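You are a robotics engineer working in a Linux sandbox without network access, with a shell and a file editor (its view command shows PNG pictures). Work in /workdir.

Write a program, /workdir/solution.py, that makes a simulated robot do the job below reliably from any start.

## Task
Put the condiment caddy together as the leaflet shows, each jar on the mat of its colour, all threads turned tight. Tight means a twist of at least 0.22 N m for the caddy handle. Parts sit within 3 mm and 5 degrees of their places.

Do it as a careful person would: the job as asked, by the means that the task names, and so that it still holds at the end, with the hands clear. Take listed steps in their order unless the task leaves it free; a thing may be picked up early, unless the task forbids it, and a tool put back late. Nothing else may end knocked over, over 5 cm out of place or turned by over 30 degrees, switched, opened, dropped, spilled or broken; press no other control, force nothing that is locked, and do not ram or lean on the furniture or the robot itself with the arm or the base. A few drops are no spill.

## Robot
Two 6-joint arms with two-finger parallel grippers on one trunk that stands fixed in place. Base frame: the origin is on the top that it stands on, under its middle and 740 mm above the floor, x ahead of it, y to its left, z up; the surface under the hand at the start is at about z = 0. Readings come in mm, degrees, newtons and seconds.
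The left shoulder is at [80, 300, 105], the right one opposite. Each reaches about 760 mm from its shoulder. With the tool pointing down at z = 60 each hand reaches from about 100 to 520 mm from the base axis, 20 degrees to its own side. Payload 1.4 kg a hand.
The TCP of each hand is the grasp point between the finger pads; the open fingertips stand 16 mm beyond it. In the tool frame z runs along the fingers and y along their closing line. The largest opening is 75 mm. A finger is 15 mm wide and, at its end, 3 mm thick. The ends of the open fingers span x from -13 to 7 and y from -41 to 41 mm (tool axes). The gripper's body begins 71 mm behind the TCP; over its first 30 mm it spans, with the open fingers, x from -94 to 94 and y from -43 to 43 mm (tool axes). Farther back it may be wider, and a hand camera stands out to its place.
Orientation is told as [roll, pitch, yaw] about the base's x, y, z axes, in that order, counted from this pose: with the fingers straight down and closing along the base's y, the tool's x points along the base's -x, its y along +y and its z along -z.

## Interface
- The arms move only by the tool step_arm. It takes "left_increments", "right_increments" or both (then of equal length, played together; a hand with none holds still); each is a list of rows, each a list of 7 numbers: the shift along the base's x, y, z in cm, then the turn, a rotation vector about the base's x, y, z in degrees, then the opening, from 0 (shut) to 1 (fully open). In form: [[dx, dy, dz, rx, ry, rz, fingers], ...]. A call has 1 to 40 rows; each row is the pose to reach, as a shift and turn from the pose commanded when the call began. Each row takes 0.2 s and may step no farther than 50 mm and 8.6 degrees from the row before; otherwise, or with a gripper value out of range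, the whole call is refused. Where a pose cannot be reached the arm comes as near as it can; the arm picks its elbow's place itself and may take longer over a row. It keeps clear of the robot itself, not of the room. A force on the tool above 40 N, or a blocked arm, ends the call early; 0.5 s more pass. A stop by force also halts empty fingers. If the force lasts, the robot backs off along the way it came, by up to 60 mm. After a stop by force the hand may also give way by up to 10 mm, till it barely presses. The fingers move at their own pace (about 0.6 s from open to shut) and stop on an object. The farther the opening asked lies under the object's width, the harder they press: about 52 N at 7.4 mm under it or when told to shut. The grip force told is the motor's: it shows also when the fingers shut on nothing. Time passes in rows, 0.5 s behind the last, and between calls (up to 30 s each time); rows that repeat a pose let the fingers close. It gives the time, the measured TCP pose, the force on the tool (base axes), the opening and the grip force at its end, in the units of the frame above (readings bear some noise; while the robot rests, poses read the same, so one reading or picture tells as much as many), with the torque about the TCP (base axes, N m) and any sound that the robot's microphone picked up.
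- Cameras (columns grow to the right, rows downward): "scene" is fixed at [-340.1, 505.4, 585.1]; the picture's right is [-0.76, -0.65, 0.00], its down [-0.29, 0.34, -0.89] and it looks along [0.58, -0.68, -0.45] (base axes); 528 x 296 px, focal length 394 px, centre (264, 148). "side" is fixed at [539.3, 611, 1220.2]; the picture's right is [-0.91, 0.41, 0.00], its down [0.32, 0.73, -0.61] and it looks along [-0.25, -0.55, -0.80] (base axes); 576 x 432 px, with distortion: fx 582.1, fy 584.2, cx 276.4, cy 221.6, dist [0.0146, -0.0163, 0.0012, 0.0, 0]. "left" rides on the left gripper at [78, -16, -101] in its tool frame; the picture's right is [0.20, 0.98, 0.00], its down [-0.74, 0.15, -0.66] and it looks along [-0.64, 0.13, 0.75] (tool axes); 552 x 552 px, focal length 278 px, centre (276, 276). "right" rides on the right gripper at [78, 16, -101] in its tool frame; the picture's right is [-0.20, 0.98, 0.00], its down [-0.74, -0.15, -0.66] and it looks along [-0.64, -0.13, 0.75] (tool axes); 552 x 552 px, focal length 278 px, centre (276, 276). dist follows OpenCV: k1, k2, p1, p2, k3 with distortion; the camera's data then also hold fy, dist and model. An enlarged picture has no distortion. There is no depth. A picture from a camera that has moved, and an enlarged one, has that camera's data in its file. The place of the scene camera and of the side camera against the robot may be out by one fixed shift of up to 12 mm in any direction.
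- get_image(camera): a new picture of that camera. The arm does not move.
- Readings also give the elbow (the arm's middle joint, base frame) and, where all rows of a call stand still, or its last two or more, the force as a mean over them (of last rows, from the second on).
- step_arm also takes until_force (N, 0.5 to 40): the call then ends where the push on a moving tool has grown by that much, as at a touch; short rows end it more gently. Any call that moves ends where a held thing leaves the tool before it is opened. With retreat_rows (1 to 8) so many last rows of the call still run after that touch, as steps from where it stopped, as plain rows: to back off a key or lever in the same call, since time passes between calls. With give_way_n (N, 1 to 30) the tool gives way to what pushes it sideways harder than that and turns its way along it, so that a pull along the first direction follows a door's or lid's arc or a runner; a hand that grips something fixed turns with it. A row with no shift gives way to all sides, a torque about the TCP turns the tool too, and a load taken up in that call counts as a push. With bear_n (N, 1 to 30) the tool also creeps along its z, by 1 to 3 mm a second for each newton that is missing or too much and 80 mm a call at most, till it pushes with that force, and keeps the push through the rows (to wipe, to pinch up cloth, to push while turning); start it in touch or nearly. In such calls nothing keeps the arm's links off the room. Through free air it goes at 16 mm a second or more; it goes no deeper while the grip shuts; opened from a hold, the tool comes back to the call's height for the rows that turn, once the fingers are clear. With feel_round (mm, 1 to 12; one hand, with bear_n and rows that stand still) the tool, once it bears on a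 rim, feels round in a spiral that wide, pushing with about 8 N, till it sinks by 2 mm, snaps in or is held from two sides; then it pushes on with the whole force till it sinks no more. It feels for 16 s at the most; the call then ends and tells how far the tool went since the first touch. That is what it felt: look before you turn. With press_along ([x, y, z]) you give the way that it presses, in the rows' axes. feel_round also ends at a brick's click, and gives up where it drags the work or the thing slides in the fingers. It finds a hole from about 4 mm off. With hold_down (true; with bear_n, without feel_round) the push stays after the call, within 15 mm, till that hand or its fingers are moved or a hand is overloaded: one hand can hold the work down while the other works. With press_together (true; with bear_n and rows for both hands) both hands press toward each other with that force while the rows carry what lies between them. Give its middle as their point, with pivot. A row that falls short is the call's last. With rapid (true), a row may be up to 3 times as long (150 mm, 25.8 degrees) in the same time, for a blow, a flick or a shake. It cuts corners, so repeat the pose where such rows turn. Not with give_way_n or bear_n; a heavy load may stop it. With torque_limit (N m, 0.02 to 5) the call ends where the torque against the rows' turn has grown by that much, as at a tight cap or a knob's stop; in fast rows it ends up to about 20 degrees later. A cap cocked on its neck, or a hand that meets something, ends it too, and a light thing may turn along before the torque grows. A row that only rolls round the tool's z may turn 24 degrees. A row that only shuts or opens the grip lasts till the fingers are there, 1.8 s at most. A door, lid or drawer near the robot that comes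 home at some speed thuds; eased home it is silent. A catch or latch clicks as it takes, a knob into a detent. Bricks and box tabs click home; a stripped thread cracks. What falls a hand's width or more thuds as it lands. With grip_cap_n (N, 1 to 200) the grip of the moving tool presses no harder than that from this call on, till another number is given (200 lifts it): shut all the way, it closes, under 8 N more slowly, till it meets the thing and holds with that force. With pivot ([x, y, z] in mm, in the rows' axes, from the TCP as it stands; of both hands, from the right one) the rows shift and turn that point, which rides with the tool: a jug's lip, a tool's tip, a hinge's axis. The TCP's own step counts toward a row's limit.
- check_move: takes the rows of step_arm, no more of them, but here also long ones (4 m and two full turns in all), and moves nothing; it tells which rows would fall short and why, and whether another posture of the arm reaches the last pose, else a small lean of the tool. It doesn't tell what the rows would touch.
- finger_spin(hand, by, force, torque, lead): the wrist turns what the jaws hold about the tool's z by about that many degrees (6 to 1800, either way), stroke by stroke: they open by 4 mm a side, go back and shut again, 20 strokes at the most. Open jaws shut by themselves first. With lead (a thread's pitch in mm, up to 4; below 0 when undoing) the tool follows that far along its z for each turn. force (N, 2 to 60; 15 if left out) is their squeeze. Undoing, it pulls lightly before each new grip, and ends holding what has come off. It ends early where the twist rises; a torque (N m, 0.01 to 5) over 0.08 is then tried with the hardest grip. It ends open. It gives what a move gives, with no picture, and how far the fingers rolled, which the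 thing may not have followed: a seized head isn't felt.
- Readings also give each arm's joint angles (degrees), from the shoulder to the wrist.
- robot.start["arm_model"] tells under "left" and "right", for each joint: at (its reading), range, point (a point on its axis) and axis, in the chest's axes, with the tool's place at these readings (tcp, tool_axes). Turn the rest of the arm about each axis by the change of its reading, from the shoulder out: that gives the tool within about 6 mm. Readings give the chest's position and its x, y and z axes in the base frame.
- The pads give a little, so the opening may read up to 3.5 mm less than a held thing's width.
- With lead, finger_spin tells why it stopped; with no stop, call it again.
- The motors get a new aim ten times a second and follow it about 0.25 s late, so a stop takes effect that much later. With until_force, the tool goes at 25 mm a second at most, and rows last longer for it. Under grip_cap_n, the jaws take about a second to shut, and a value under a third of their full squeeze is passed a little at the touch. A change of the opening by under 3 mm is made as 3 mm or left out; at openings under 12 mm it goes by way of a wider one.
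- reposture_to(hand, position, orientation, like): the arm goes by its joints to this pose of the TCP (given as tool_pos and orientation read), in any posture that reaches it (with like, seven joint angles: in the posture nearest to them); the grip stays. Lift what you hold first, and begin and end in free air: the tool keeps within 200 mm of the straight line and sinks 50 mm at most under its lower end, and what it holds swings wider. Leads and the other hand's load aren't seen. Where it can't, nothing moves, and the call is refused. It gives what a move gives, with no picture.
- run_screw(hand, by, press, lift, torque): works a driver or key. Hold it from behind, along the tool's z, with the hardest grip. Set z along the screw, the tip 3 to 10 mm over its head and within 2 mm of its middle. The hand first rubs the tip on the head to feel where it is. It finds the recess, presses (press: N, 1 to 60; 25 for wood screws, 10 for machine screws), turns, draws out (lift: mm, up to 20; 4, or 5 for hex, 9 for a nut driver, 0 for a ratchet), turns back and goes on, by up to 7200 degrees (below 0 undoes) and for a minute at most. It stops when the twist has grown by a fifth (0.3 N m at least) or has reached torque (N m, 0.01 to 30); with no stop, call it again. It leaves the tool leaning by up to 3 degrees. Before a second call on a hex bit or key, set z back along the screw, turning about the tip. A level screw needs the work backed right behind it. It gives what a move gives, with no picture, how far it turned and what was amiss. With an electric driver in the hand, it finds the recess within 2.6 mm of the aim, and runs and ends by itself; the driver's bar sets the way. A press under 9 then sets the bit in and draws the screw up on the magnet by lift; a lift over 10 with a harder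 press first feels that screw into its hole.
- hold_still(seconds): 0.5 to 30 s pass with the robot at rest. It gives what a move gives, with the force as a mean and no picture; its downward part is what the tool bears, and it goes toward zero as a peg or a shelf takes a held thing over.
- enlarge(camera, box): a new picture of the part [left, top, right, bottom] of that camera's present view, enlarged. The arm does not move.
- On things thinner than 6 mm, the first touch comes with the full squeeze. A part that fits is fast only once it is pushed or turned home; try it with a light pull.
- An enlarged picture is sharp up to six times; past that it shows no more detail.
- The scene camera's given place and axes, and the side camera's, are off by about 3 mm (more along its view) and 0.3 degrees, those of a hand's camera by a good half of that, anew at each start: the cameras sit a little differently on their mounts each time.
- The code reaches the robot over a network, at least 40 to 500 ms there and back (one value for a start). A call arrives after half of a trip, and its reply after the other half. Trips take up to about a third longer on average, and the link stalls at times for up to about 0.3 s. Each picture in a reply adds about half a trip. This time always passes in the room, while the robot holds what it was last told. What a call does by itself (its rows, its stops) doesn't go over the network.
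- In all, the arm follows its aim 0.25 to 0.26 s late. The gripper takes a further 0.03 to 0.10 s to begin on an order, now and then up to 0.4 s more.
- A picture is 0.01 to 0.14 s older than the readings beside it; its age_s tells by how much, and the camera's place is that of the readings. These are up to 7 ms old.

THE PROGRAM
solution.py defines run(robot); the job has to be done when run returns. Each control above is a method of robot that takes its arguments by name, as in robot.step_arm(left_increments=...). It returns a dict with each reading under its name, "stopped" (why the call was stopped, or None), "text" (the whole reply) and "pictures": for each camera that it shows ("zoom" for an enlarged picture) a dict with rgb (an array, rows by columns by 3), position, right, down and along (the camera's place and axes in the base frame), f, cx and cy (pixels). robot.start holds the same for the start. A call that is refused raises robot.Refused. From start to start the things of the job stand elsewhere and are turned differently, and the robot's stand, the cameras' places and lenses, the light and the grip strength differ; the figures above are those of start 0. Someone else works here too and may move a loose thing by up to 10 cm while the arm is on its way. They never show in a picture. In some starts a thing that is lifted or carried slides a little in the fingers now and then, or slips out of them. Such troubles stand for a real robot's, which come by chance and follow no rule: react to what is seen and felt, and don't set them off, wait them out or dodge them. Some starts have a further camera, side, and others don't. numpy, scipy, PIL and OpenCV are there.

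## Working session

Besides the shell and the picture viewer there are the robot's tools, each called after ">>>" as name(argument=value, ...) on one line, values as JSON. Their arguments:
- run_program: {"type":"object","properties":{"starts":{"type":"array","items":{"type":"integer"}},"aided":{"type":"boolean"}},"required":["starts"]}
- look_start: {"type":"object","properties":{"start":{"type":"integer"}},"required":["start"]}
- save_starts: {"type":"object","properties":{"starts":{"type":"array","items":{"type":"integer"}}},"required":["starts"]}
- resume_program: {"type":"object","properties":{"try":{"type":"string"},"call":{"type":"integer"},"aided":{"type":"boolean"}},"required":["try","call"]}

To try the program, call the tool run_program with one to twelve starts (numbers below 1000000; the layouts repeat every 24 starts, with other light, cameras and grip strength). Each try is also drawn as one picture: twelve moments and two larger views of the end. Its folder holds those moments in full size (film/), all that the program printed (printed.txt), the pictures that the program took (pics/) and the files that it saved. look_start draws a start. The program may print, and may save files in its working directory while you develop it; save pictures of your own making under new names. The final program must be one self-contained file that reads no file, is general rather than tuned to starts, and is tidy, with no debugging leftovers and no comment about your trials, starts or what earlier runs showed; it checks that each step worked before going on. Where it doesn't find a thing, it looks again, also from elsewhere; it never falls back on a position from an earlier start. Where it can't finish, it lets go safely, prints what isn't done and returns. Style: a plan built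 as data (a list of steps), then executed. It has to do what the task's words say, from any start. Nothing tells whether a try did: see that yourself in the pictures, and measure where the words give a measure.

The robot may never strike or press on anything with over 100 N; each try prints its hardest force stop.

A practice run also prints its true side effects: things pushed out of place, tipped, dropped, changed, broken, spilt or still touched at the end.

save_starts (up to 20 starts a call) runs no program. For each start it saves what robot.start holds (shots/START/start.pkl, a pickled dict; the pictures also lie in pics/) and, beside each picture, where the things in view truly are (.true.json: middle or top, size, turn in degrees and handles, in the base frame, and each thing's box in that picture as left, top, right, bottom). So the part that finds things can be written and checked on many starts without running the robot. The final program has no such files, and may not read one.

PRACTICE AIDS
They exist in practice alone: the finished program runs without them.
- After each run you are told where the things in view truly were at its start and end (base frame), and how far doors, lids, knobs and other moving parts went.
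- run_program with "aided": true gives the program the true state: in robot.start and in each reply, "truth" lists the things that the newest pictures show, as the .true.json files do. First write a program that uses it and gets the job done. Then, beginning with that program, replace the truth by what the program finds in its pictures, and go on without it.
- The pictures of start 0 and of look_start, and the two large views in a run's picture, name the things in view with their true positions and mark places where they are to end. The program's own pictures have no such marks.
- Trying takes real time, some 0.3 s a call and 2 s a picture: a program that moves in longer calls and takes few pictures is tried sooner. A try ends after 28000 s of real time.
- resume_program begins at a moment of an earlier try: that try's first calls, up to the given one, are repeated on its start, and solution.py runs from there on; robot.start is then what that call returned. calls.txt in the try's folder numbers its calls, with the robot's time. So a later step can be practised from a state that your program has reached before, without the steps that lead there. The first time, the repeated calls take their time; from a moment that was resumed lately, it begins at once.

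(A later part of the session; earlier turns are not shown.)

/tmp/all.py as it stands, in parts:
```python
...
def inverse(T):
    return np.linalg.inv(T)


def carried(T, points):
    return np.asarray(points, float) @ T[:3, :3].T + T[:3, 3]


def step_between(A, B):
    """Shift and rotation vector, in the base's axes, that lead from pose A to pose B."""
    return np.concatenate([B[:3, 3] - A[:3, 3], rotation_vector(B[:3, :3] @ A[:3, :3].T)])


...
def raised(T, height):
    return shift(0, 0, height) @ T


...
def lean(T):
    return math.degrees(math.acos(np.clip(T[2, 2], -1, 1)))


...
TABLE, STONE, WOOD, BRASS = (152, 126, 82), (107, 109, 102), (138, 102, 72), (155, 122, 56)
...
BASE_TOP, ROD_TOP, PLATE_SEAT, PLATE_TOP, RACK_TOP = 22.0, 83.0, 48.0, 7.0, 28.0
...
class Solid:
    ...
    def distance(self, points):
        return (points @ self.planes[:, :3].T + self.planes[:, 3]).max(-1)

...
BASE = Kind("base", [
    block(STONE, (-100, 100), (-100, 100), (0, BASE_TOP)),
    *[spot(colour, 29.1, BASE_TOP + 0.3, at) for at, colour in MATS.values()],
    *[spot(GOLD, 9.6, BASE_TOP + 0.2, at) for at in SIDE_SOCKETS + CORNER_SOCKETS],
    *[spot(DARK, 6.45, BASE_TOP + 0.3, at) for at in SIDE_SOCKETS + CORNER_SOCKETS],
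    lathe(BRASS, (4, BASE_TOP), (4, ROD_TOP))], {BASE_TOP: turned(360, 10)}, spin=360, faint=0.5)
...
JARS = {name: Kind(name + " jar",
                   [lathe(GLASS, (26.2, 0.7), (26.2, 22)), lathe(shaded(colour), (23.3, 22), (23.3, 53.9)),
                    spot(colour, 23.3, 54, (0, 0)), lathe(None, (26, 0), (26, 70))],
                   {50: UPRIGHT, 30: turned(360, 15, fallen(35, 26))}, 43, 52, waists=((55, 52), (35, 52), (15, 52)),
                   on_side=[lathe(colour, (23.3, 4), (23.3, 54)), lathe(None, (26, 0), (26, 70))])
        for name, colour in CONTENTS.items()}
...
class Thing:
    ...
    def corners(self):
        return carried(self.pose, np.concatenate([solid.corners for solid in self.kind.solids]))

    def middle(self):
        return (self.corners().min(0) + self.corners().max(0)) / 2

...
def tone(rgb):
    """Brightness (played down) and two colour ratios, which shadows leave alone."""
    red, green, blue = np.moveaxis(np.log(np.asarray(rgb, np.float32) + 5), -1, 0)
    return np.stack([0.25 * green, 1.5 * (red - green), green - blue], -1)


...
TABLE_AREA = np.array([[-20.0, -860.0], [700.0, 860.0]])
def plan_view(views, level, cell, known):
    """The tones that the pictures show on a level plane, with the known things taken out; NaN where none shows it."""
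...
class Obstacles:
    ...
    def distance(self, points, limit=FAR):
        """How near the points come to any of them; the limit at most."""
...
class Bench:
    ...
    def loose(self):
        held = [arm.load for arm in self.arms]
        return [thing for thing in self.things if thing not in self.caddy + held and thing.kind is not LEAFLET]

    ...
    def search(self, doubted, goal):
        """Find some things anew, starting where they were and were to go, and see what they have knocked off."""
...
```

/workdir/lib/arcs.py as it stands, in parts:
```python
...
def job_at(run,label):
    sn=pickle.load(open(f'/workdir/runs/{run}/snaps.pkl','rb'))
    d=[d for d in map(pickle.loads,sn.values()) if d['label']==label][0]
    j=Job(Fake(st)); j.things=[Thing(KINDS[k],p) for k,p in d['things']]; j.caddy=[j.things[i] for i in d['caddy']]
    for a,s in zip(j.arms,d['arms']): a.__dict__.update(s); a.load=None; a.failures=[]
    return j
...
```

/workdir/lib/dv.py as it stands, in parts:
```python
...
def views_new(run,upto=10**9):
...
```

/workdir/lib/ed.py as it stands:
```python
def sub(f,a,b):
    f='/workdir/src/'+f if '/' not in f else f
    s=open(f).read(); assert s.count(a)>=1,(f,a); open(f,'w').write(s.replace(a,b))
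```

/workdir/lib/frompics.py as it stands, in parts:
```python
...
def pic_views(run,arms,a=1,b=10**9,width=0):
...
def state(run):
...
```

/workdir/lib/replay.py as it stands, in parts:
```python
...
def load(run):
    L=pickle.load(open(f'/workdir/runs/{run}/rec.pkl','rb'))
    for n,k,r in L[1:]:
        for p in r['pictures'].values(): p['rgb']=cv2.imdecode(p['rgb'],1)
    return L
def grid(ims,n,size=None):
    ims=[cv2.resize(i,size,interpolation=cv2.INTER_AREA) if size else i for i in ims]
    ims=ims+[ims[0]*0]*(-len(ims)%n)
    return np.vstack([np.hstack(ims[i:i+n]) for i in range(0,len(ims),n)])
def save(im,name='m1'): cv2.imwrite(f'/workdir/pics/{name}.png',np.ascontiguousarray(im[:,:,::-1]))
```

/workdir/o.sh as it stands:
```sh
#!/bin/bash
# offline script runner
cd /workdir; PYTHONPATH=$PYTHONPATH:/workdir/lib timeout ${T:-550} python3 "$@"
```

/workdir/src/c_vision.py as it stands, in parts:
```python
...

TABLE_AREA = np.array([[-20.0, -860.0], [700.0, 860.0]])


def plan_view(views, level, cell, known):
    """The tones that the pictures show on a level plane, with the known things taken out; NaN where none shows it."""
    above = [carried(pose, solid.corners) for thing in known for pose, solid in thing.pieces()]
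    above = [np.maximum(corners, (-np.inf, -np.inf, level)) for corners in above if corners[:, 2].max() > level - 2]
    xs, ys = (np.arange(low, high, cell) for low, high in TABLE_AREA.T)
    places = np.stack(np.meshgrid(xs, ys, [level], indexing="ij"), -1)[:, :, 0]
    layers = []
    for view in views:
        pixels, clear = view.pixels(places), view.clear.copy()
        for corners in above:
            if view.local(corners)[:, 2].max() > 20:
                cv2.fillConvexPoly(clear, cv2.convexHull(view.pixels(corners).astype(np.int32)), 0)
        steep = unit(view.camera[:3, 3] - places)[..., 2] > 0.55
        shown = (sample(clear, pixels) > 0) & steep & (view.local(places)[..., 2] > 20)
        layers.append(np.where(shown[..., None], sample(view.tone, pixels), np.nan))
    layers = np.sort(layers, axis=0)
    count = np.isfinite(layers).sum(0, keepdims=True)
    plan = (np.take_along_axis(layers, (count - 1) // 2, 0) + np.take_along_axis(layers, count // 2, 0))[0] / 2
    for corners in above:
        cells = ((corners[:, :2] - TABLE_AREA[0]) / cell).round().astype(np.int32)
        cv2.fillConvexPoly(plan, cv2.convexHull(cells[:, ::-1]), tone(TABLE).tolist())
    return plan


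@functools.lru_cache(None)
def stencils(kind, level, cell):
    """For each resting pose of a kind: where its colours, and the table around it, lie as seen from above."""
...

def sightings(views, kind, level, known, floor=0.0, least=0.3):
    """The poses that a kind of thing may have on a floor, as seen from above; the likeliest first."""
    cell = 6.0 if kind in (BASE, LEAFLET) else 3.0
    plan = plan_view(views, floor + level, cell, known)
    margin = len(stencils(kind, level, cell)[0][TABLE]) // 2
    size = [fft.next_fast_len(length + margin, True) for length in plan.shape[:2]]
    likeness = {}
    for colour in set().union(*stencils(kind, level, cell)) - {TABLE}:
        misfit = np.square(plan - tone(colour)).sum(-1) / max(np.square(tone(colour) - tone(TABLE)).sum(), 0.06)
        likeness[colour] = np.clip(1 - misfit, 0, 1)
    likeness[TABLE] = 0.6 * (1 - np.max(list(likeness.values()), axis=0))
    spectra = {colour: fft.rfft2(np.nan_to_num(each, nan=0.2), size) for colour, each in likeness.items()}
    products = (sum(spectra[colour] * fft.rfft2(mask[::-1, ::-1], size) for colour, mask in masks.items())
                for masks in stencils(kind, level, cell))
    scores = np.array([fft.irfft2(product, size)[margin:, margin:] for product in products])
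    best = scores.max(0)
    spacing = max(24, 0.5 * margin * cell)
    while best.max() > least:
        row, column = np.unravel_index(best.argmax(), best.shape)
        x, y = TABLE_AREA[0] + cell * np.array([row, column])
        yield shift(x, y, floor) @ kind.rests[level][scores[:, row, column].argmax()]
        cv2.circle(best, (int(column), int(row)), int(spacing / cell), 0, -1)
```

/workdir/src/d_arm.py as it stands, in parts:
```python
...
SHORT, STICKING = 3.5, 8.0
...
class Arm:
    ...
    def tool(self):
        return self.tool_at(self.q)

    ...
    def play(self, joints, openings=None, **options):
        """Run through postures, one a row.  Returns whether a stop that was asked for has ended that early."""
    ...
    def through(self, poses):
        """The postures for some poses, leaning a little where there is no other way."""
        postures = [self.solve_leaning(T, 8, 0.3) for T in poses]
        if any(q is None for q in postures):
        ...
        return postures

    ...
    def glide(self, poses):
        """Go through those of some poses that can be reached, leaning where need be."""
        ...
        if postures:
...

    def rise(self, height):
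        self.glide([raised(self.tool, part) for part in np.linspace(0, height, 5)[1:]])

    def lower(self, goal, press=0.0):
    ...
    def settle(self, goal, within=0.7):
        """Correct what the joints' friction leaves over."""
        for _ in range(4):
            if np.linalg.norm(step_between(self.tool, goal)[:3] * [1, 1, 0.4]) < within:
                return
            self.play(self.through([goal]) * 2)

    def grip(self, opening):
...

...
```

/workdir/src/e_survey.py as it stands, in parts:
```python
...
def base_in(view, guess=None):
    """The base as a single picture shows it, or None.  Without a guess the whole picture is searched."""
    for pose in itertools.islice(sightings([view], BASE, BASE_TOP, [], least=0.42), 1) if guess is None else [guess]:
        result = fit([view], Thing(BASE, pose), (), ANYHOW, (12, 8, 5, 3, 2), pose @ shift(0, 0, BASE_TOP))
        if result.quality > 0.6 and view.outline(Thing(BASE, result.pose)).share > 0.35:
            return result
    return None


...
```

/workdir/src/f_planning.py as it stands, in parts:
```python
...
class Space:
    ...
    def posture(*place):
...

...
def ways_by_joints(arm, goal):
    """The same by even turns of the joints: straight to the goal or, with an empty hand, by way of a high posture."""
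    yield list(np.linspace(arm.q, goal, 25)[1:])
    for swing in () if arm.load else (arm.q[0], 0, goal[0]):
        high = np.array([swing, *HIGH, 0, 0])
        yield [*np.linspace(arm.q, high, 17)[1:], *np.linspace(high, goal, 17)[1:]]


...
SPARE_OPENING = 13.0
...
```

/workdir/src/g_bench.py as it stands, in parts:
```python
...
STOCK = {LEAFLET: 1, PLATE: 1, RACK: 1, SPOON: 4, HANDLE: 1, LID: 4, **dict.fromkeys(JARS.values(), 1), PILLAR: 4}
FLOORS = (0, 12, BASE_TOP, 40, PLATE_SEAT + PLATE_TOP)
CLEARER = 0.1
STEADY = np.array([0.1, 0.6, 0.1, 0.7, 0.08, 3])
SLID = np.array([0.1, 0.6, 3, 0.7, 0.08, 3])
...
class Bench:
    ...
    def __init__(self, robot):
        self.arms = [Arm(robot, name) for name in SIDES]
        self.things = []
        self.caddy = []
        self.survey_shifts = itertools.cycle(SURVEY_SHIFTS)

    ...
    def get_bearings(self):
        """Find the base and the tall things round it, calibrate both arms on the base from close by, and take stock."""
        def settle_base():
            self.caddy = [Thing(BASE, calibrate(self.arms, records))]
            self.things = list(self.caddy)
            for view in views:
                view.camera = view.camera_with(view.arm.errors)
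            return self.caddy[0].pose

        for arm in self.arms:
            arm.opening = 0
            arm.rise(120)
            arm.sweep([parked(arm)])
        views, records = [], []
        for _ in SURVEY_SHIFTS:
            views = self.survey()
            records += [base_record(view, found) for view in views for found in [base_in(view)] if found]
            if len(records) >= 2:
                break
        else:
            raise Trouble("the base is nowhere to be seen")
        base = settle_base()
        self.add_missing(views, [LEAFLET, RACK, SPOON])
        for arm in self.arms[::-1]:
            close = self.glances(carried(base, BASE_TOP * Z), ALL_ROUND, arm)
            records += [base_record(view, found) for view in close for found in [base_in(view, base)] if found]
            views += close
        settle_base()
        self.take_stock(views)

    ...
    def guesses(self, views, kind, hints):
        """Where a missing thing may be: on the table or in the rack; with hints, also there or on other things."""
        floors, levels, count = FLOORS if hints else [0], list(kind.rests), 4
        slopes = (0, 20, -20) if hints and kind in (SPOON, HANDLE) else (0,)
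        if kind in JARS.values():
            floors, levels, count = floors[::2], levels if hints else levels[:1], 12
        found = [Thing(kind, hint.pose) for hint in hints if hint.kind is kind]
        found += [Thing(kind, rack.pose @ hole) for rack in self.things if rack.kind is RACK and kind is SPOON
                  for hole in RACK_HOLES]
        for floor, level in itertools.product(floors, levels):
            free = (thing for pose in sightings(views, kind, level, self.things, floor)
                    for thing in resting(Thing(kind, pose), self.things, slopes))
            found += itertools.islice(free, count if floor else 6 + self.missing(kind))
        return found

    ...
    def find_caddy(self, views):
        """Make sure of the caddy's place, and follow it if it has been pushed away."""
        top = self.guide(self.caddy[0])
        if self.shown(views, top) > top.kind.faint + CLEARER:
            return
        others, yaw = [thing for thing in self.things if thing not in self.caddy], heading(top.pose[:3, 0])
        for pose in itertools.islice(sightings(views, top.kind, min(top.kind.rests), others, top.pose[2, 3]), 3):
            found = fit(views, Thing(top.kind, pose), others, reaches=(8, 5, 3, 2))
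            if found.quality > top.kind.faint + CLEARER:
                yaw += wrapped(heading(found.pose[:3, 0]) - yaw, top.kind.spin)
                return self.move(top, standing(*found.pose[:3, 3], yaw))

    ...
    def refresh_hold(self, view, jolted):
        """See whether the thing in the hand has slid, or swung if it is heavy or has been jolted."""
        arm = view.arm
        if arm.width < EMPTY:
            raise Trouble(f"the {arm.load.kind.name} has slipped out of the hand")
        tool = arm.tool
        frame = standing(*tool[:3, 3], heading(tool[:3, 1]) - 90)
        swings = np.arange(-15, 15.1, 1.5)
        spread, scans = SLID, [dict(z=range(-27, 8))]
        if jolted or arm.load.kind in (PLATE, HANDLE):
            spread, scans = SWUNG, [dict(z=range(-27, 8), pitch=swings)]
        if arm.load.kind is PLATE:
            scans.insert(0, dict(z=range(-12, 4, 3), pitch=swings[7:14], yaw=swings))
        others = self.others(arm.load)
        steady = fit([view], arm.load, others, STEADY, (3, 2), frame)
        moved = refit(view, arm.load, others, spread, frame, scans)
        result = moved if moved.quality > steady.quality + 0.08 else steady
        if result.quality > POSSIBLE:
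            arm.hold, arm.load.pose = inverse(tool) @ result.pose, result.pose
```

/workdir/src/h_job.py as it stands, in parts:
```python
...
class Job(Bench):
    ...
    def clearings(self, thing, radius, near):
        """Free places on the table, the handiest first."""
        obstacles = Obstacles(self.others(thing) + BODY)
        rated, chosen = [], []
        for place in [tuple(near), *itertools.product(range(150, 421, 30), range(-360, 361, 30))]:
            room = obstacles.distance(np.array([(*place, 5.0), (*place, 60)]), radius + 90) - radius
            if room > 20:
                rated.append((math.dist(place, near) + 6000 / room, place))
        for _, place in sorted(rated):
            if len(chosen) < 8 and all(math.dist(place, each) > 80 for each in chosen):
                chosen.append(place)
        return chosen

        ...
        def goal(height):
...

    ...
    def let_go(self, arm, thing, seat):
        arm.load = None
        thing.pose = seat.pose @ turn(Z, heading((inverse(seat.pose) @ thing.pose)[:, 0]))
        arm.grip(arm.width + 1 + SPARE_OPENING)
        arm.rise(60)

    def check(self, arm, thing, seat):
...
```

View /workdir/pics/m1.png

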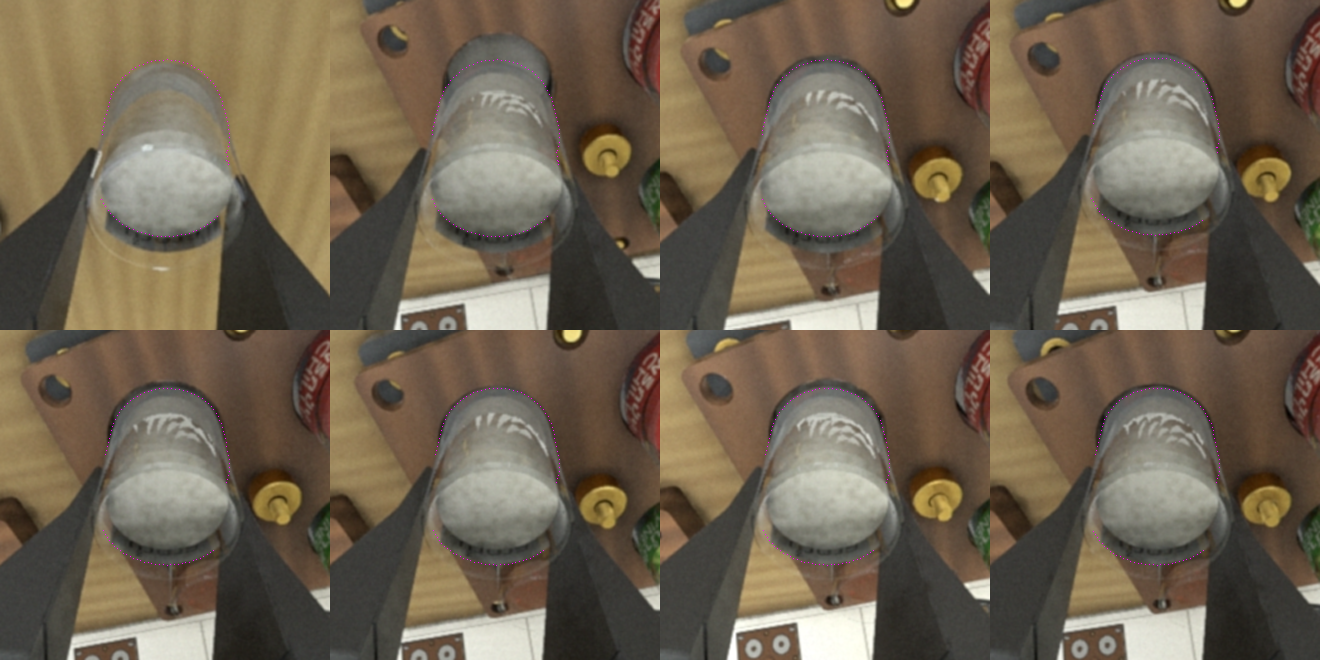

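```bash
cd /workdir && python3 - <<'E'
import glob,re
for f in sorted(glob.glob('runs/0[23]*/log.txt')):
    for l in open(f):
        if ' held ' in l and 'taken' in l:
            m=re.search(r'moved \[(.*?)\]',l); v=[float(x) for x in m.group(1).split()]
            if v[2]>3: print(f[5:18],l.strip()[:170])
E
ls -d runs/* | wc -l
```

```text
022_start5/lo [142]   fit#20 pillar held q0.95 moved [-3.2 -0.5  4.3 -0.1  4.1 -0. ] at [ 470.1 -693.9   30.9] err [ 4.3 -7.   3.9] tilt 2 | taken
022_start5/lo [393]   fit#112 lid held q0.83 moved [-3.3 -1.   6.1 -0.2  2.7  0. ] at [ 367.8 -740.5   29. ] err [-0.9 -3.9  7.5] tilt 2 | taken
022_start9/lo [348]   fit#105 lid held q0.87 moved [-0.1  0.1  5.3  0.   0.7  0. ] at [ 106.9 -169.    34.3] err [-0.1 -4.1  5.3] tilt 1 | taken
026_start34/l [167]   fit#33 pillar held q0.86 moved [-0.  -1.1  4.  -0.   0.   0. ] at [ 338.6 -107.5   53.4] err [2.2 3.  4.4] tilt 178 | taken
029_start56/l [141]   fit#30 pillar held q0.65 moved [-0.   0.2  9.5  0.  -0.  -0. ] at [ 232.3 -111.1   55.6] err [-1.3  1.3  6.6] tilt 4 | taken
029_start56/l [316]   fit#96 lid held q0.93 moved [ 0.   0.8  3.3  0.3 -0.  -0. ] at [ 193.6 -633.6   32. ] err [ 4.6 -1.6  4. ] tilt 0 | taken
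029_start57/l [509]   fit#177 handle held q0.89 moved [-0.   0.5  3.4 -0.1 -4.9  0.4] at [ 444.7 -321.7   31.6]  | taken
031_start101/ [446]   fit#92 spoon held q0.72 moved [-0.1 -1.  10.2 -0.3 -1.7  1. ] at [ 449.9 -183.8   36.1] err [ 0.4 -4.7  6.6] tilt 90 yaw 168 | taken
031_start101/ [587]   fit#132 handle held q0.91 moved [-0.1 -0.4  6.6  0.1 -8.2 -0.6] at [361.2  98.3  30.8]  | taken
031_start106/ [124]   fit#20 pillar held q0.58 moved [-0.  -0.1  7.  -0.  -0.   0. ] at [ 340.2 -634.    31.6] err [-1.6  4.8  7.6] tilt 1 | taken
032_start129/ [415]   fit#159 handle held q0.92 moved [-0.5  0.8  3.2  0.  -4.7 -0.1] at [ 444.5 -321.4   29.8]  | taken
032_start130/ [449]   fit#167 handle held q0.84 moved [-0.5  0.1  6.7 -0.  -3.6 -0. ] at [ 161.8 -258.2   32.7]  | taken
032_start131/ [319]   fit#84 lid held q0.92 moved [ 0.   0.4  3.5  0.2 -0.  -0. ] at [147.7  81.   31. ] err [ 0.8 -3.   4. ] tilt 1 | taken
033_start126/ [278]   fit#88 white jar held q0.53 moved [ 0.  -0.3  9.2 -0.1  0.   0. ] at [290.2 222.7  71.2] err [-0.6 -0.3  9.2] tilt 0 | taken
033_start126/ [527]   fit#181 spoon held q0.70 moved [-0.   0.   5.4  0.2 -0.   1.3] at [389.7  66.9  58.8] err [-1.  -0.7  7. ] tilt 3 yaw 179 | taken
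103
```

```bash
cd /workdir && cat > /tmp/e.py <<'E'
import sys; sys.path.insert(0,'/workdir/lib')
from ed import sub
sub('g_bench.py','''        result = moved if moved.quality > steady.quality + 0.08 else steady
''','''        risen = carried(moved.pose @ inverse(arm.load.pose), tool[:3, 3])[2] > tool[2, 3] + 3
        result = moved if moved.quality > max(steady.quality + 0.08, UNMISTAKABLE * risen) else steady
''')
sub('g_bench.py','''CLEARER = 0.1
''','''CLEARER, UNMISTAKABLE = 0.1, 0.8
''')
sub('g_bench.py','''"""See whether the thing in the hand has slid, or swung if it is heavy or has been jolted."""''','''"""See whether the thing in the hand has slid (hardly upward), or swung if it is heavy or has been jolted."""''')
sub('d_arm.py','''        """Correct what the joints' friction leaves over."""
        for _ in range(4):
            if np.linalg.norm(step_between(self.tool, goal)[:3] * [1, 1, 0.4]) < within:
                return
            self.play(self.through([goal]) * 2)
''','''        """Correct what the joints' friction leaves over, but do not push on against something that is in the way."""
        before = math.inf
        for _ in range(4):
            miss = step_between(self.tool, goal)[:3]
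            if np.linalg.norm(miss * [1, 1, 0.4]) < within or np.linalg.norm(miss) > max(0.8 * before, STICKING):
                return
            before = np.linalg.norm(miss)
            self.play(self.through([goal]) * 2)
''')
sub('d_arm.py','''    def rise(self, height):
        self.glide([raised(self.tool, part) for part in np.linspace(0, height, 5)[1:]])
''','''    def rise(self, height, opening=None):
        """Go up, after opening if asked to; once more if way was lost because the hand had been pressing down."""
        top = self.tool[2, 3] + height
        if opening:
            self.grip(opening)
        for _ in range(2):
            if self.tool[2, 3] < top - height / 4:
                self.glide([raised(self.tool, part) for part in np.linspace(0, top - self.tool[2, 3], 5)[1:]])
''')
sub('h_job.py','''        arm.grip(arm.width + 1 + SPARE_OPENING)
        arm.rise(60)
''','''        arm.rise(60, arm.width + 1 + SPARE_OPENING)
''')
sub('f_planning.py','''    """The same by even turns of the joints: straight to the goal or, with an empty hand, by way of a high posture."""
    yield list(np.linspace(arm.q, goal, 25)[1:])
    for swing in () if arm.load else (arm.q[0], 0, goal[0]):
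''','''    """The same by even turns of the joints: straight to the goal or, but for a jar, by way of a high posture."""
    yield list(np.linspace(arm.q, goal, 25)[1:])
    for swing in () if arm.load and arm.load.kind in JARS.values() else (arm.q[0], 0, goal[0]):
''')
E
python3 /tmp/e.py; cat > lib/planv2.py <<'E'
from frompics import *
S.TABLE_AREA[:]=[[-200,-950],[800,950]]
ims=[]
runs=['034_start12','034_start14','034_start16','034_start17','034_start19','034_start15','035_start18','033_start145','033_start146','033_start151','032_start129','032_start130']
for run in runs:
    if run[:3]!='034': arms,V,L=views_new(run,70); V=V[:20]
    else: j=state(run); V=pic_views(run,j.arms,1,90)[:20]
    p=plan_view(V,0,5.0,[]); g=np.exp(p[...,0]*4); im=np.nan_to_num(np.dstack([g*np.exp(p[...,1]/1.5),g,g*np.exp(-p[...,2])])-5).clip(0,255).astype(np.uint8)
    im=np.ascontiguousarray(im)
    bare=np.uint8(np.linalg.norm(p-tone(TABLE),axis=2)<0.2)
    patches,_=cv2.findContours(cv2.morphologyEx(bare,cv2.MORPH_OPEN,np.ones((9,9))),cv2.RETR_EXTERNAL,cv2.CHAIN_APPROX_SIMPLE)
    c=max(patches,key=cv2.contourArea); cv2.drawContours(im,[c],0,(0,0,255),1); box=cv2.boxPoints(cv2.minAreaRect(c)); cv2.polylines(im,[box.astype(np.int32)],True,(255,0,0),1)
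    print(run,(box[:,::-1]*5+S.TABLE_AREA[0]).round().tolist())
    ims.append(im[::-1,::-1])
cv2.imwrite('/workdir/pics/m1.png',np.vstack([np.hstack(ims[i:i+4]) for i in (0,4,8)])[:,:,::-1])
E
./o.sh lib/planv2.py
```

```text
034_start12 [('leafl', 0.39), ('ring ', 0.67), ('rack', 0.62), ('spoon', 0.56), ('spoon', 0.55), ('spoon', 0.54), ('spoon', 0.5), ('handl', 0.72), ('lid', 0.75), ('lid', 0.75), ('lid', 0.74), ('lid', 0.69), ('green', 0.61), ('brown', 0.5), ('red j', 0.52), ('white', 0.51), ('pilla', 0.73), ('pilla', 0.7), ('pilla', 0.68), ('pilla', 0.63)]
034_start12 [[-75.0, 130.0], [-75.0, 765.0], [720.0, 765.0], [720.0, 130.0]]
034_start14 [[-71.0, -859.0], [-78.0, 378.0], [720.0, 383.0], [726.0, -855.0]]
034_start16 [[725.0, -560.0], [-75.0, -560.0], [-75.0, 665.0], [725.0, 665.0]]
034_start17 [[-70.0, -285.0], [-77.0, 363.0], [717.0, 372.0], [724.0, -277.0]]
034_start19 [[-75.0, -455.0], [-75.0, 765.0], [725.0, 765.0], [725.0, -455.0]]
034_start15 [[-75.0, -855.0], [-75.0, 370.0], [725.0, 370.0], [725.0, -855.0]]
035_start18 [[-120.0, -405.0], [-120.0, 815.0], [675.0, 815.0], [675.0, -405.0]]
033_start145 [[725.0, -655.0], [-75.0, -655.0], [-75.0, 565.0], [725.0, 565.0]]
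033_start146 [[-75.0, -460.0], [-75.0, 765.0], [725.0, 765.0], [725.0, -460.0]]
033_start151 [[730.0, -880.0], [-103.0, -854.0], [-64.0, 407.0], [770.0, 380.0]]
032_start129 [[-75.0, -455.0], [-75.0, 765.0], [725.0, 765.0], [725.0, -455.0]]
032_start130 [[725.0, -860.0], [-75.0, -860.0], [-75.0, 375.0], [725.0, 375.0]]
```

View /workdir/pics/m1.png

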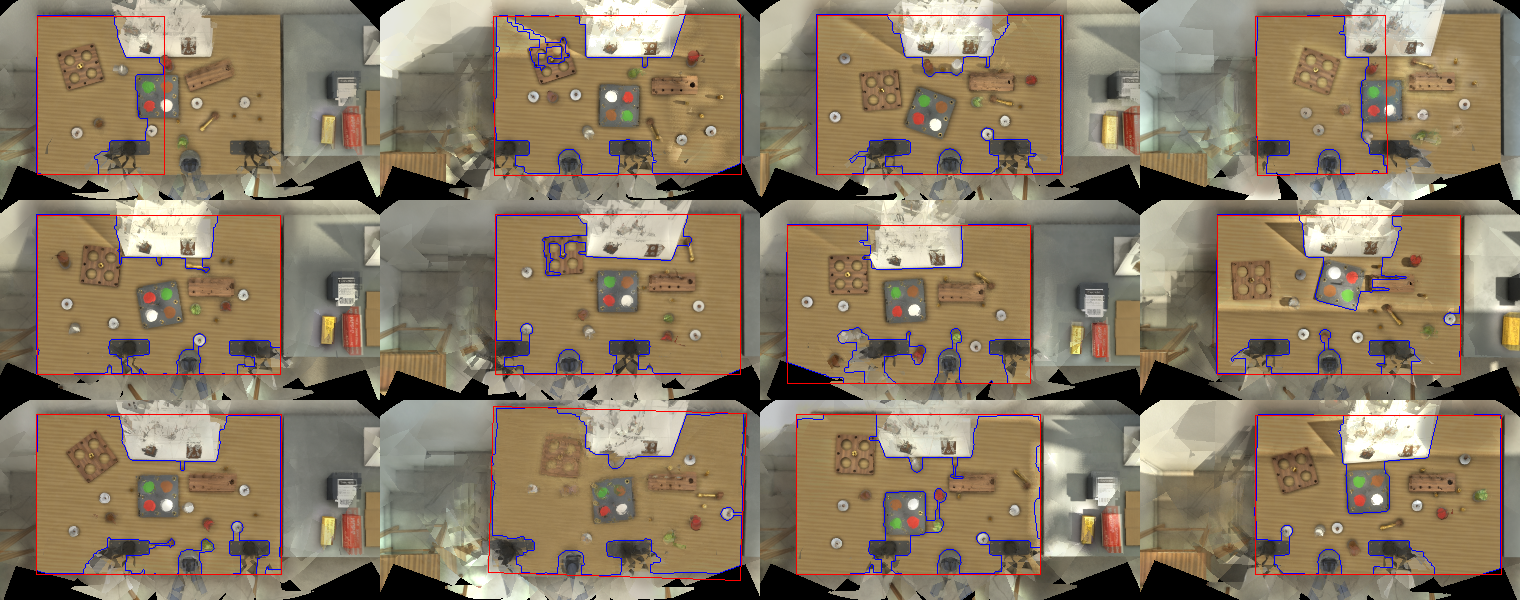

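```bash
cd /workdir && cat > /tmp/e.py <<'E'
import sys; sys.path.insert(0,'/workdir/lib')
from ed import sub
sub('c_vision.py','''TABLE_AREA = np.array([[-20.0, -860.0], [700.0, 860.0]])


def plan_view(views, level, cell, known):''','''SURROUNDINGS = np.array([[-150.0, -920.0], [740.0, 920.0]])


def plan_view(views, area, level, cell, known):''')
sub('c_vision.py','for low, high in TABLE_AREA.T)','for low, high in area.T)')
sub('c_vision.py','(corners[:, :2] - TABLE_AREA[0])','(corners[:, :2] - area[0])')
sub('c_vision.py','''@functools.lru_cache(None)
def stencils(''','''def table_area(views):
    """The lowest and the highest x and y of the table's top, going by its colour."""
    bare = np.linalg.norm(plan_view(views, SURROUNDINGS, 0, 5.0, []) - tone(TABLE), axis=2) < 0.2
    long_enough = [bare.sum(axis) > 40 for axis in (1, 0)]
    return SURROUNDINGS + 5.0 * np.array([(lines.argmax(), -lines[::-1].argmax()) for lines in long_enough]).T


@functools.lru_cache(None)
def stencils(''')
sub('c_vision.py','def sightings(views, kind, level, known, floor=0.0, least=0.3):','def sightings(views, area, kind, level, known, floor=0.0, least=0.3):')
sub('c_vision.py','''    plan = plan_view(views, floor + level, cell, known)''','''    plan = plan_view(views, area, floor + level, cell, known)''')
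sub('c_vision.py','x, y = TABLE_AREA[0] +','x, y = area[0] +')
sub('e_survey.py','''    for pose in itertools.islice(sightings([view], BASE, BASE_TOP, [], least=0.42), 1) if guess is None else [guess]:
''','''    poses = sightings([view], SURROUNDINGS, BASE, BASE_TOP, [], least=0.42) if guess is None else [guess]
    for pose in itertools.islice(poses, 1):
''')
sub('g_bench.py','''        self.things = []
        self.caddy = []
''','''        self.area = SURROUNDINGS
        self.things = []
        self.caddy = []
''')
sub('g_bench.py','''        base = settle_base()
        self.add_missing''','''        base = settle_base()
        self.area = table_area(views) + [[-OVERHANG], [OVERHANG]]
        self.add_missing''')
sub('g_bench.py','sightings(views, kind, level, self.things, floor)','sightings(views, self.area, kind, level, self.things, floor)')
sub('g_bench.py','''        for pose in itertools.islice(sightings(views, top.kind, min(top.kind.rests), others, top.pose[2, 3]), 3):
''','''        poses = sightings(views, self.area, top.kind, min(top.kind.rests), others, top.pose[2, 3])
        for pose in itertools.islice(poses, 3):
''')
sub('g_bench.py','''FLOORS = (0,''','''OVERHANG = 15.0
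FLOORS = (0,''')
sub('h_job.py','''            room = obstacles.distance(np.array([(*place, 5.0), (*place, 60)]), radius + 90) - radius
''','''            to_edge = min(*(place - self.area[0]), *(self.area[1] - place)) - OVERHANG
            room = min(obstacles.distance(np.array([(*place, 5.0), (*place, 60)]), radius + 90), to_edge - 20) - radius
''')
E
python3 /tmp/e.py; cat > lib/planv2.py <<'E'
from frompics import *
runs=['034_start12','034_start14','034_start16','034_start17','034_start18','034_start19','034_start15','035_start18']+[f.split('/')[-2] for f in sorted(glob.glob('/workdir/runs/03[0-3]*/rec.pkl'))]
for run in runs[int(sys.argv[1])::2]:
    if run[:3]!='034': arms,V,L=views_new(run,70); V=V[:20]
    else: j=state(run); V=pic_views(run,j.arms,1,90)[:20]
    a=table_area(V); print(run,len(V),a.T.tolist(),a[1]-a[0],flush=True)
E
cat both.sh; ./both.sh lib/planv2.py
```

```text
#!/bin/bash
s=$1; shift; (./o.sh $s 0 "$@" > /tmp/o1 2>&1 & ./o.sh $s 1 "$@" > /tmp/o2 2>&1; wait); cat /tmp/o1 /tmp/o2
034_start12 20 [[-75.0, 725.0], [-920.0, 770.0]] [ 800. 1690.]
034_start16 20 [[-75.0, 730.0], [-555.0, 670.0]] [ 805. 1225.]
034_start18 20 [[-120.0, 680.0], [-920.0, 820.0]] [ 800. 1740.]
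034_start15 20 [[-80.0, 730.0], [-855.0, 920.0]] [ 810. 1775.]
030_start72 20 [[-75.0, 725.0], [-855.0, 645.0]] [ 800. 1500.]
030_start74 20 [[-75.0, 730.0], [-920.0, 770.0]] [ 805. 1690.]
030_start77 20 [[-75.0, 725.0], [-855.0, 660.0]] [ 800. 1515.]
030_start80 20 [[-75.0, 730.0], [-710.0, 520.0]] [ 805. 1230.]
031_start101 20 [[-75.0, 730.0], [-855.0, 660.0]] [ 805. 1515.]
031_start96 20 [[-75.0, 725.0], [-855.0, 635.0]] [ 800. 1490.]
032_start120 20 [[-150.0, 740.0], [-855.0, 920.0]] [ 890. 1775.]
032_start124 20 [[-75.0, 725.0], [-755.0, 470.0]] [ 800. 1225.]
032_start126 20 [[-75.0, 730.0], [-920.0, 870.0]] [ 805. 1790.]
032_start130 20 [[-75.0, 730.0], [-855.0, 855.0]] [ 805. 1710.]
033_start126 20 [[-75.0, 730.0], [-920.0, 870.0]] [ 805. 1790.]
033_start146 20 [[-75.0, 730.0], [-920.0, 770.0]] [ 805. 1690.]
033_start151 20 [[-80.0, 740.0], [-865.0, 390.0]] [ 820. 1255.]
034_start14 20 [[-75.0, 730.0], [-855.0, 645.0]] [ 805. 1500.]
034_start17 20 [[-75.0, 730.0], [-855.0, 370.0]] [ 805. 1225.]
034_start19 20 [[-75.0, 730.0], [-920.0, 770.0]] [ 805. 1690.]
035_start18 20 [[-120.0, 680.0], [-920.0, 820.0]] [ 800. 1740.]
030_start73 20 [[-75.0, 730.0], [-655.0, 570.0]] [ 805. 1225.]
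030_start75 20 [[-75.0, 730.0], [-655.0, 920.0]] [ 805. 1575.]
030_start79 20 [[-75.0, 730.0], [-855.0, 920.0]] [ 805. 1775.]
030_start83 20 [[-75.0, 725.0], [-855.0, 645.0]] [ 800. 1500.]
031_start106 20 [[-80.0, 730.0], [-855.0, 890.0]] [ 810. 1745.]
031_start99 20 [[-75.0, 730.0], [-655.0, 920.0]] [ 805. 1575.]
032_start123 20 [[-75.0, 730.0], [-655.0, 920.0]] [ 805. 1575.]
032_start125 20 [[-75.0, 725.0], [-855.0, 660.0]] [ 800. 1515.]
032_start129 20 [[-75.0, 730.0], [-920.0, 770.0]] [ 805. 1690.]
032_start131 20 [[-75.0, 725.0], [-855.0, 645.0]] [ 800. 1500.]
033_start145 20 [[-75.0, 730.0], [-655.0, 920.0]] [ 805. 1575.]
033_start148 20 [[-75.0, 730.0], [-760.0, 475.0]] [ 805. 1235.]
033_start152 20 [[-75.0, 730.0], [-710.0, 520.0]] [ 805. 1230.]
```

```bash
cd /workdir && cat > /tmp/e.py <<'E'
import sys; sys.path.insert(0,'/workdir/lib')
from ed import sub
sub('c_vision.py','''    bare = np.linalg.norm(plan_view(views, SURROUNDINGS, 0, 5.0, []) - tone(TABLE), axis=2) < 0.2
    long_enough = [bare.sum(axis) > 40 for axis in (1, 0)]
    return SURROUNDINGS + 5.0 * np.array([(lines.argmax(), -lines[::-1].argmax()) for lines in long_enough]).T
''','''    def best_stretch(counts):
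        total = np.r_[0, np.cumsum(counts - 0.35 * counts.max())]
        end = np.argmax(total - np.minimum.accumulate(total))
        return np.argmin(total[:end + 1]), end

    bare = np.linalg.norm(plan_view(views, SURROUNDINGS, 0, 5.0, []) - tone(TABLE), axis=2) < 0.2
    return SURROUNDINGS[0] + 5.0 * np.transpose([best_stretch(bare.sum(1)), best_stretch(bare.sum(0))])
''')
E
python3 /tmp/e.py; sed -i "s#runs/03\[0-3\]\*/rec.pkl#runs/0[23][0-9]*/rec.pkl#" lib/planv2.py; sed -i "s#    a=table_area#    if len(V)<15: continue\n    a=table_area#" lib/planv2.py; sed -i "s#    if run\[:3\]!='034': arms,V,L=views_new(run,70); V=V\[:20\]#    if run[:3]!='034':\n        try: arms,V,L=views_new(run,70); V=V[:20]\n        except Exception: continue#" lib/planv2.py; ./both.sh lib/planv2.py | awk '{print $1,$3,$4,$5,$6,$7,$8,$9}' | column -c 200
```

```text
bash: column: command not found
```

```bash
cd /workdir && cat /tmp/o1 /tmp/o2 | tr -d '[],' | awk '{printf "%s %d %d %d %d (%d x %d)%s", $1,$3,$4,$5,$6,$7,$8, (NR%3?" | ":"\n")}'
```

```text
034_start12 -75 725 -455 770 (800 x 1225) | 034_start16 -70 730 -555 670 (800 x 1225) | 034_start18 -120 680 -405 820 (800 x 1225)
034_start15 -75 725 -855 370 (800 x 1225) | 022_start0 -75 720 -855 375 (795 x 1230) | 022_start11 -75 725 -855 375 (800 x 1230)
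022_start3 -70 720 -655 570 (790 x 1225) | 022_start7 -75 725 -860 375 (800 x 1235) | 022_start9 -75 715 -460 770 (790 x 1230)
023_start5 -75 720 -865 370 (795 x 1235) | 023_start9 -75 715 -460 770 (790 x 1230) | 025_start10 -75 725 -855 370 (800 x 1225)
025_start4 -70 725 -755 470 (795 x 1225) | 025_start6 -70 720 -355 870 (790 x 1225) | 025_start9 -75 725 -455 770 (800 x 1225)
026_start25 -75 725 -655 570 (800 x 1225) | 026_start27 -75 725 -655 570 (800 x 1225) | 026_start30 -75 720 -355 870 (795 x 1225)
026_start34 -75 725 -855 370 (800 x 1225) | 029_start50 -70 725 -455 770 (795 x 1225) | 029_start56 -70 725 -705 520 (795 x 1225)
029_start59 -70 725 -855 370 (795 x 1225) | 030_start73 -75 725 -655 570 (800 x 1225) | 030_start75 -75 725 -655 575 (800 x 1230)
030_start79 -75 725 -855 370 (800 x 1225) | 030_start83 -75 725 -855 370 (800 x 1225) | 031_start106 -75 725 -855 885 (800 x 1740)
031_start99 -75 725 -655 575 (800 x 1230) | 032_start123 -75 725 -655 570 (800 x 1225) | 032_start125 -70 725 -855 370 (795 x 1225)
032_start129 -75 725 -455 770 (800 x 1225) | 032_start131 -75 725 -855 370 (800 x 1225) | 033_start145 -75 725 -655 570 (800 x 1225)
033_start148 -75 725 -760 470 (800 x 1230) | 033_start152 -70 725 -705 520 (795 x 1225) | 034_start14 -70 725 -855 370 (795 x 1225)
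034_start17 -70 720 -855 370 (790 x 1225) | 034_start19 -75 725 -455 770 (800 x 1225) | 035_start18 -120 680 -405 820 (800 x 1225)
022_start1 -75 720 -655 570 (795 x 1225) | 022_start2 -70 725 -455 770 (795 x 1225) | 022_start5 -75 720 -865 370 (795 x 1235)
022_start8 -75 720 -710 525 (795 x 1235) | 023_start1 -75 720 -655 570 (795 x 1225) | 023_start7 -70 725 -860 375 (795 x 1235)
025_start0 -75 725 -855 370 (800 x 1225) | 025_start11 -75 725 -855 370 (800 x 1225) | 025_start5 -70 720 -855 370 (790 x 1225)
025_start8 -70 725 -705 520 (795 x 1225) | 026_start24 -75 725 -855 370 (800 x 1225) | 026_start26 -70 725 -455 770 (795 x 1225)
026_start28 -70 725 -755 470 (795 x 1225) | 026_start33 -75 725 -455 770 (800 x 1225) | 029_start49 -75 725 -655 570 (800 x 1225)
029_start55 -75 725 -855 370 (800 x 1225) | 029_start57 -75 730 -455 770 (805 x 1225) | 030_start72 -70 720 -855 370 (790 x 1225)
030_start74 -75 725 -455 770 (800 x 1225) | 030_start77 -70 725 -855 370 (795 x 1225) | 030_start80 -75 725 -710 520 (800 x 1230)
031_start101 -70 725 -855 370 (795 x 1225) | 031_start96 -75 725 -855 370 (800 x 1225) | 032_start120 -75 725 -855 920 (800 x 1775)
032_start124 -70 725 -755 470 (795 x 1225) | 032_start126 -75 725 -355 870 (800 x 1225) | 032_start130 -75 725 -855 370 (800 x 1225)
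033_start126 -75 725 -355 870 (800 x 1225) | 033_start146 -75 725 -455 770 (800 x 1225) | 033_start151 -70 735 -865 390 (805 x 1255)
035_start18 -120 680 -405 820 (800 x 1225) | 
```

```bash
cd /workdir && grep -n "TROUBLE\|SNAP spoon\|  + \|TRUTHMOVE" runs/033_start148/log.txt | tail -40; cat > lib/t148.py <<'E'
from arcs import *
arms,V,L=views_new('033_start148'); j=job_at('033_start148','spoon 4')
print([(t.kind.name,t.middle().round(),round(lean(t.pose))) for t in j.loose()])
save(grid([cv2.resize(v.rgb,(450,450)) for v in V[-9:-1]],4))
E
./o.sh lib/t148.py
```

```text
51:[142] TRUTHMOVE brass pillar [ 345. -200.   73.] 1
78:[162] TRUTHMOVE brass pillar [ 421. -109.   68.] 2
96:[172] TROUBLE the pillar is not where it should be
113:[195]    + pillar [ 464.9 -515.3   23.5] -6 0 err [ 0.9 -1.3  1.5] tilt 0
126:[205] TRUTHMOVE brass pillar [ 258. -128.   73.] 1
144:[215] TROUBLE the pillar is not where it should be
161:[238]    + pillar [ 488.5 -461.    22.1] -18 3 err [ 0.5 -1.   0.1] tilt 0
168:[240] TROUBLE the pillar is not where it should be
185:[263]    + pillar [ 489.  -461.3   22.8] 0 0 err [ 1.  -1.3  0.8] tilt 0
198:[272] TRUTHMOVE brass pillar [331. -38.  70.] 1
225:[292] TRUTHMOVE ring plate [ 341. -115.  118.] 2
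276:[331] TRUTHMOVE fish sauce jar [146.  -1.  60.] 0
299:[351] TRUTHMOVE fish sauce jar [ 385. -155.  114.] 0
326:[371] TRUTHMOVE chilli flake jar [292. -77. 115.] 3
352:[390] TRUTHMOVE sugar jar [ 298. -166.  114.] 1
401:[426] TRUTHMOVE jar lid [ 383. -157.  136.] 1
426:[444] TRUTHMOVE jar lid [292. -80. 130.] 1
451:[462] TRUTHMOVE jar lid [ 297. -165.  133.] 0
465:[470] SNAP spoon 1 t=1082
477:[479] TRUTHMOVE condiment spoon [ 429. -190.  137.] 1
493:[488] SNAP spoon 2 t=1111
506:[498] TRUTHMOVE condiment spoon [ 265. -206.  139.] 0
523:[508] SNAP spoon 3 t=1141
535:[517] TRUTHMOVE condiment spoon [ 407. -242.    5.] 90
542:[519] TROUBLE dropped
555:[534]    + spoon [ 408.2 -240.7    6.4] -101 90 err [1.2 1.3 1.4] tilt 90 yaw 179
573:[543] TRUTHMOVE condiment spoon [411. -27. 137.] 0
589:[552] SNAP spoon 4 t=1255
590:[552] TROUBLE no hand can bring a spoon to its place
606:[574]    + spoon [ 408.2 -240.6    7.9] -101 90 err [1.2 1.4 2.9] tilt 90 yaw 179
614:[574] TROUBLE no hand can bring a spoon to its place
630:[596]    + spoon [ 407.9 -240.6    7.7] -101 90 err [0.9 1.4 2.7] tilt 90 yaw 179
638:[596] TROUBLE no hand can bring a spoon to its place
654:[618]    + spoon [ 408.1 -240.7    7.6] -101 90 err [1.1 1.3 2.6] tilt 90 yaw 179
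662:[618] TROUBLE no hand can bring a spoon to its place
678:[640]    + spoon [ 408.  -240.     7.2] -100 90 err [1.  2.  2.2] tilt 90 yaw 180
686:[640] TROUBLE no hand can bring a spoon to its place
702:[662]    + spoon [ 408.  -240.2    7.5] -100 90 err [1.  1.8 2.5] tilt 90 yaw 180
710:[662] TROUBLE no hand can bring a spoon to its place
711:[662] TROUBLE spoon 4 has been tried too often
[('rack', array([ 379., -412.,   15.]), 0), ('handle', array([ 437., -264.,   16.]), 86), ('spoon', array([ 408., -241.,    6.]), 90)]
```

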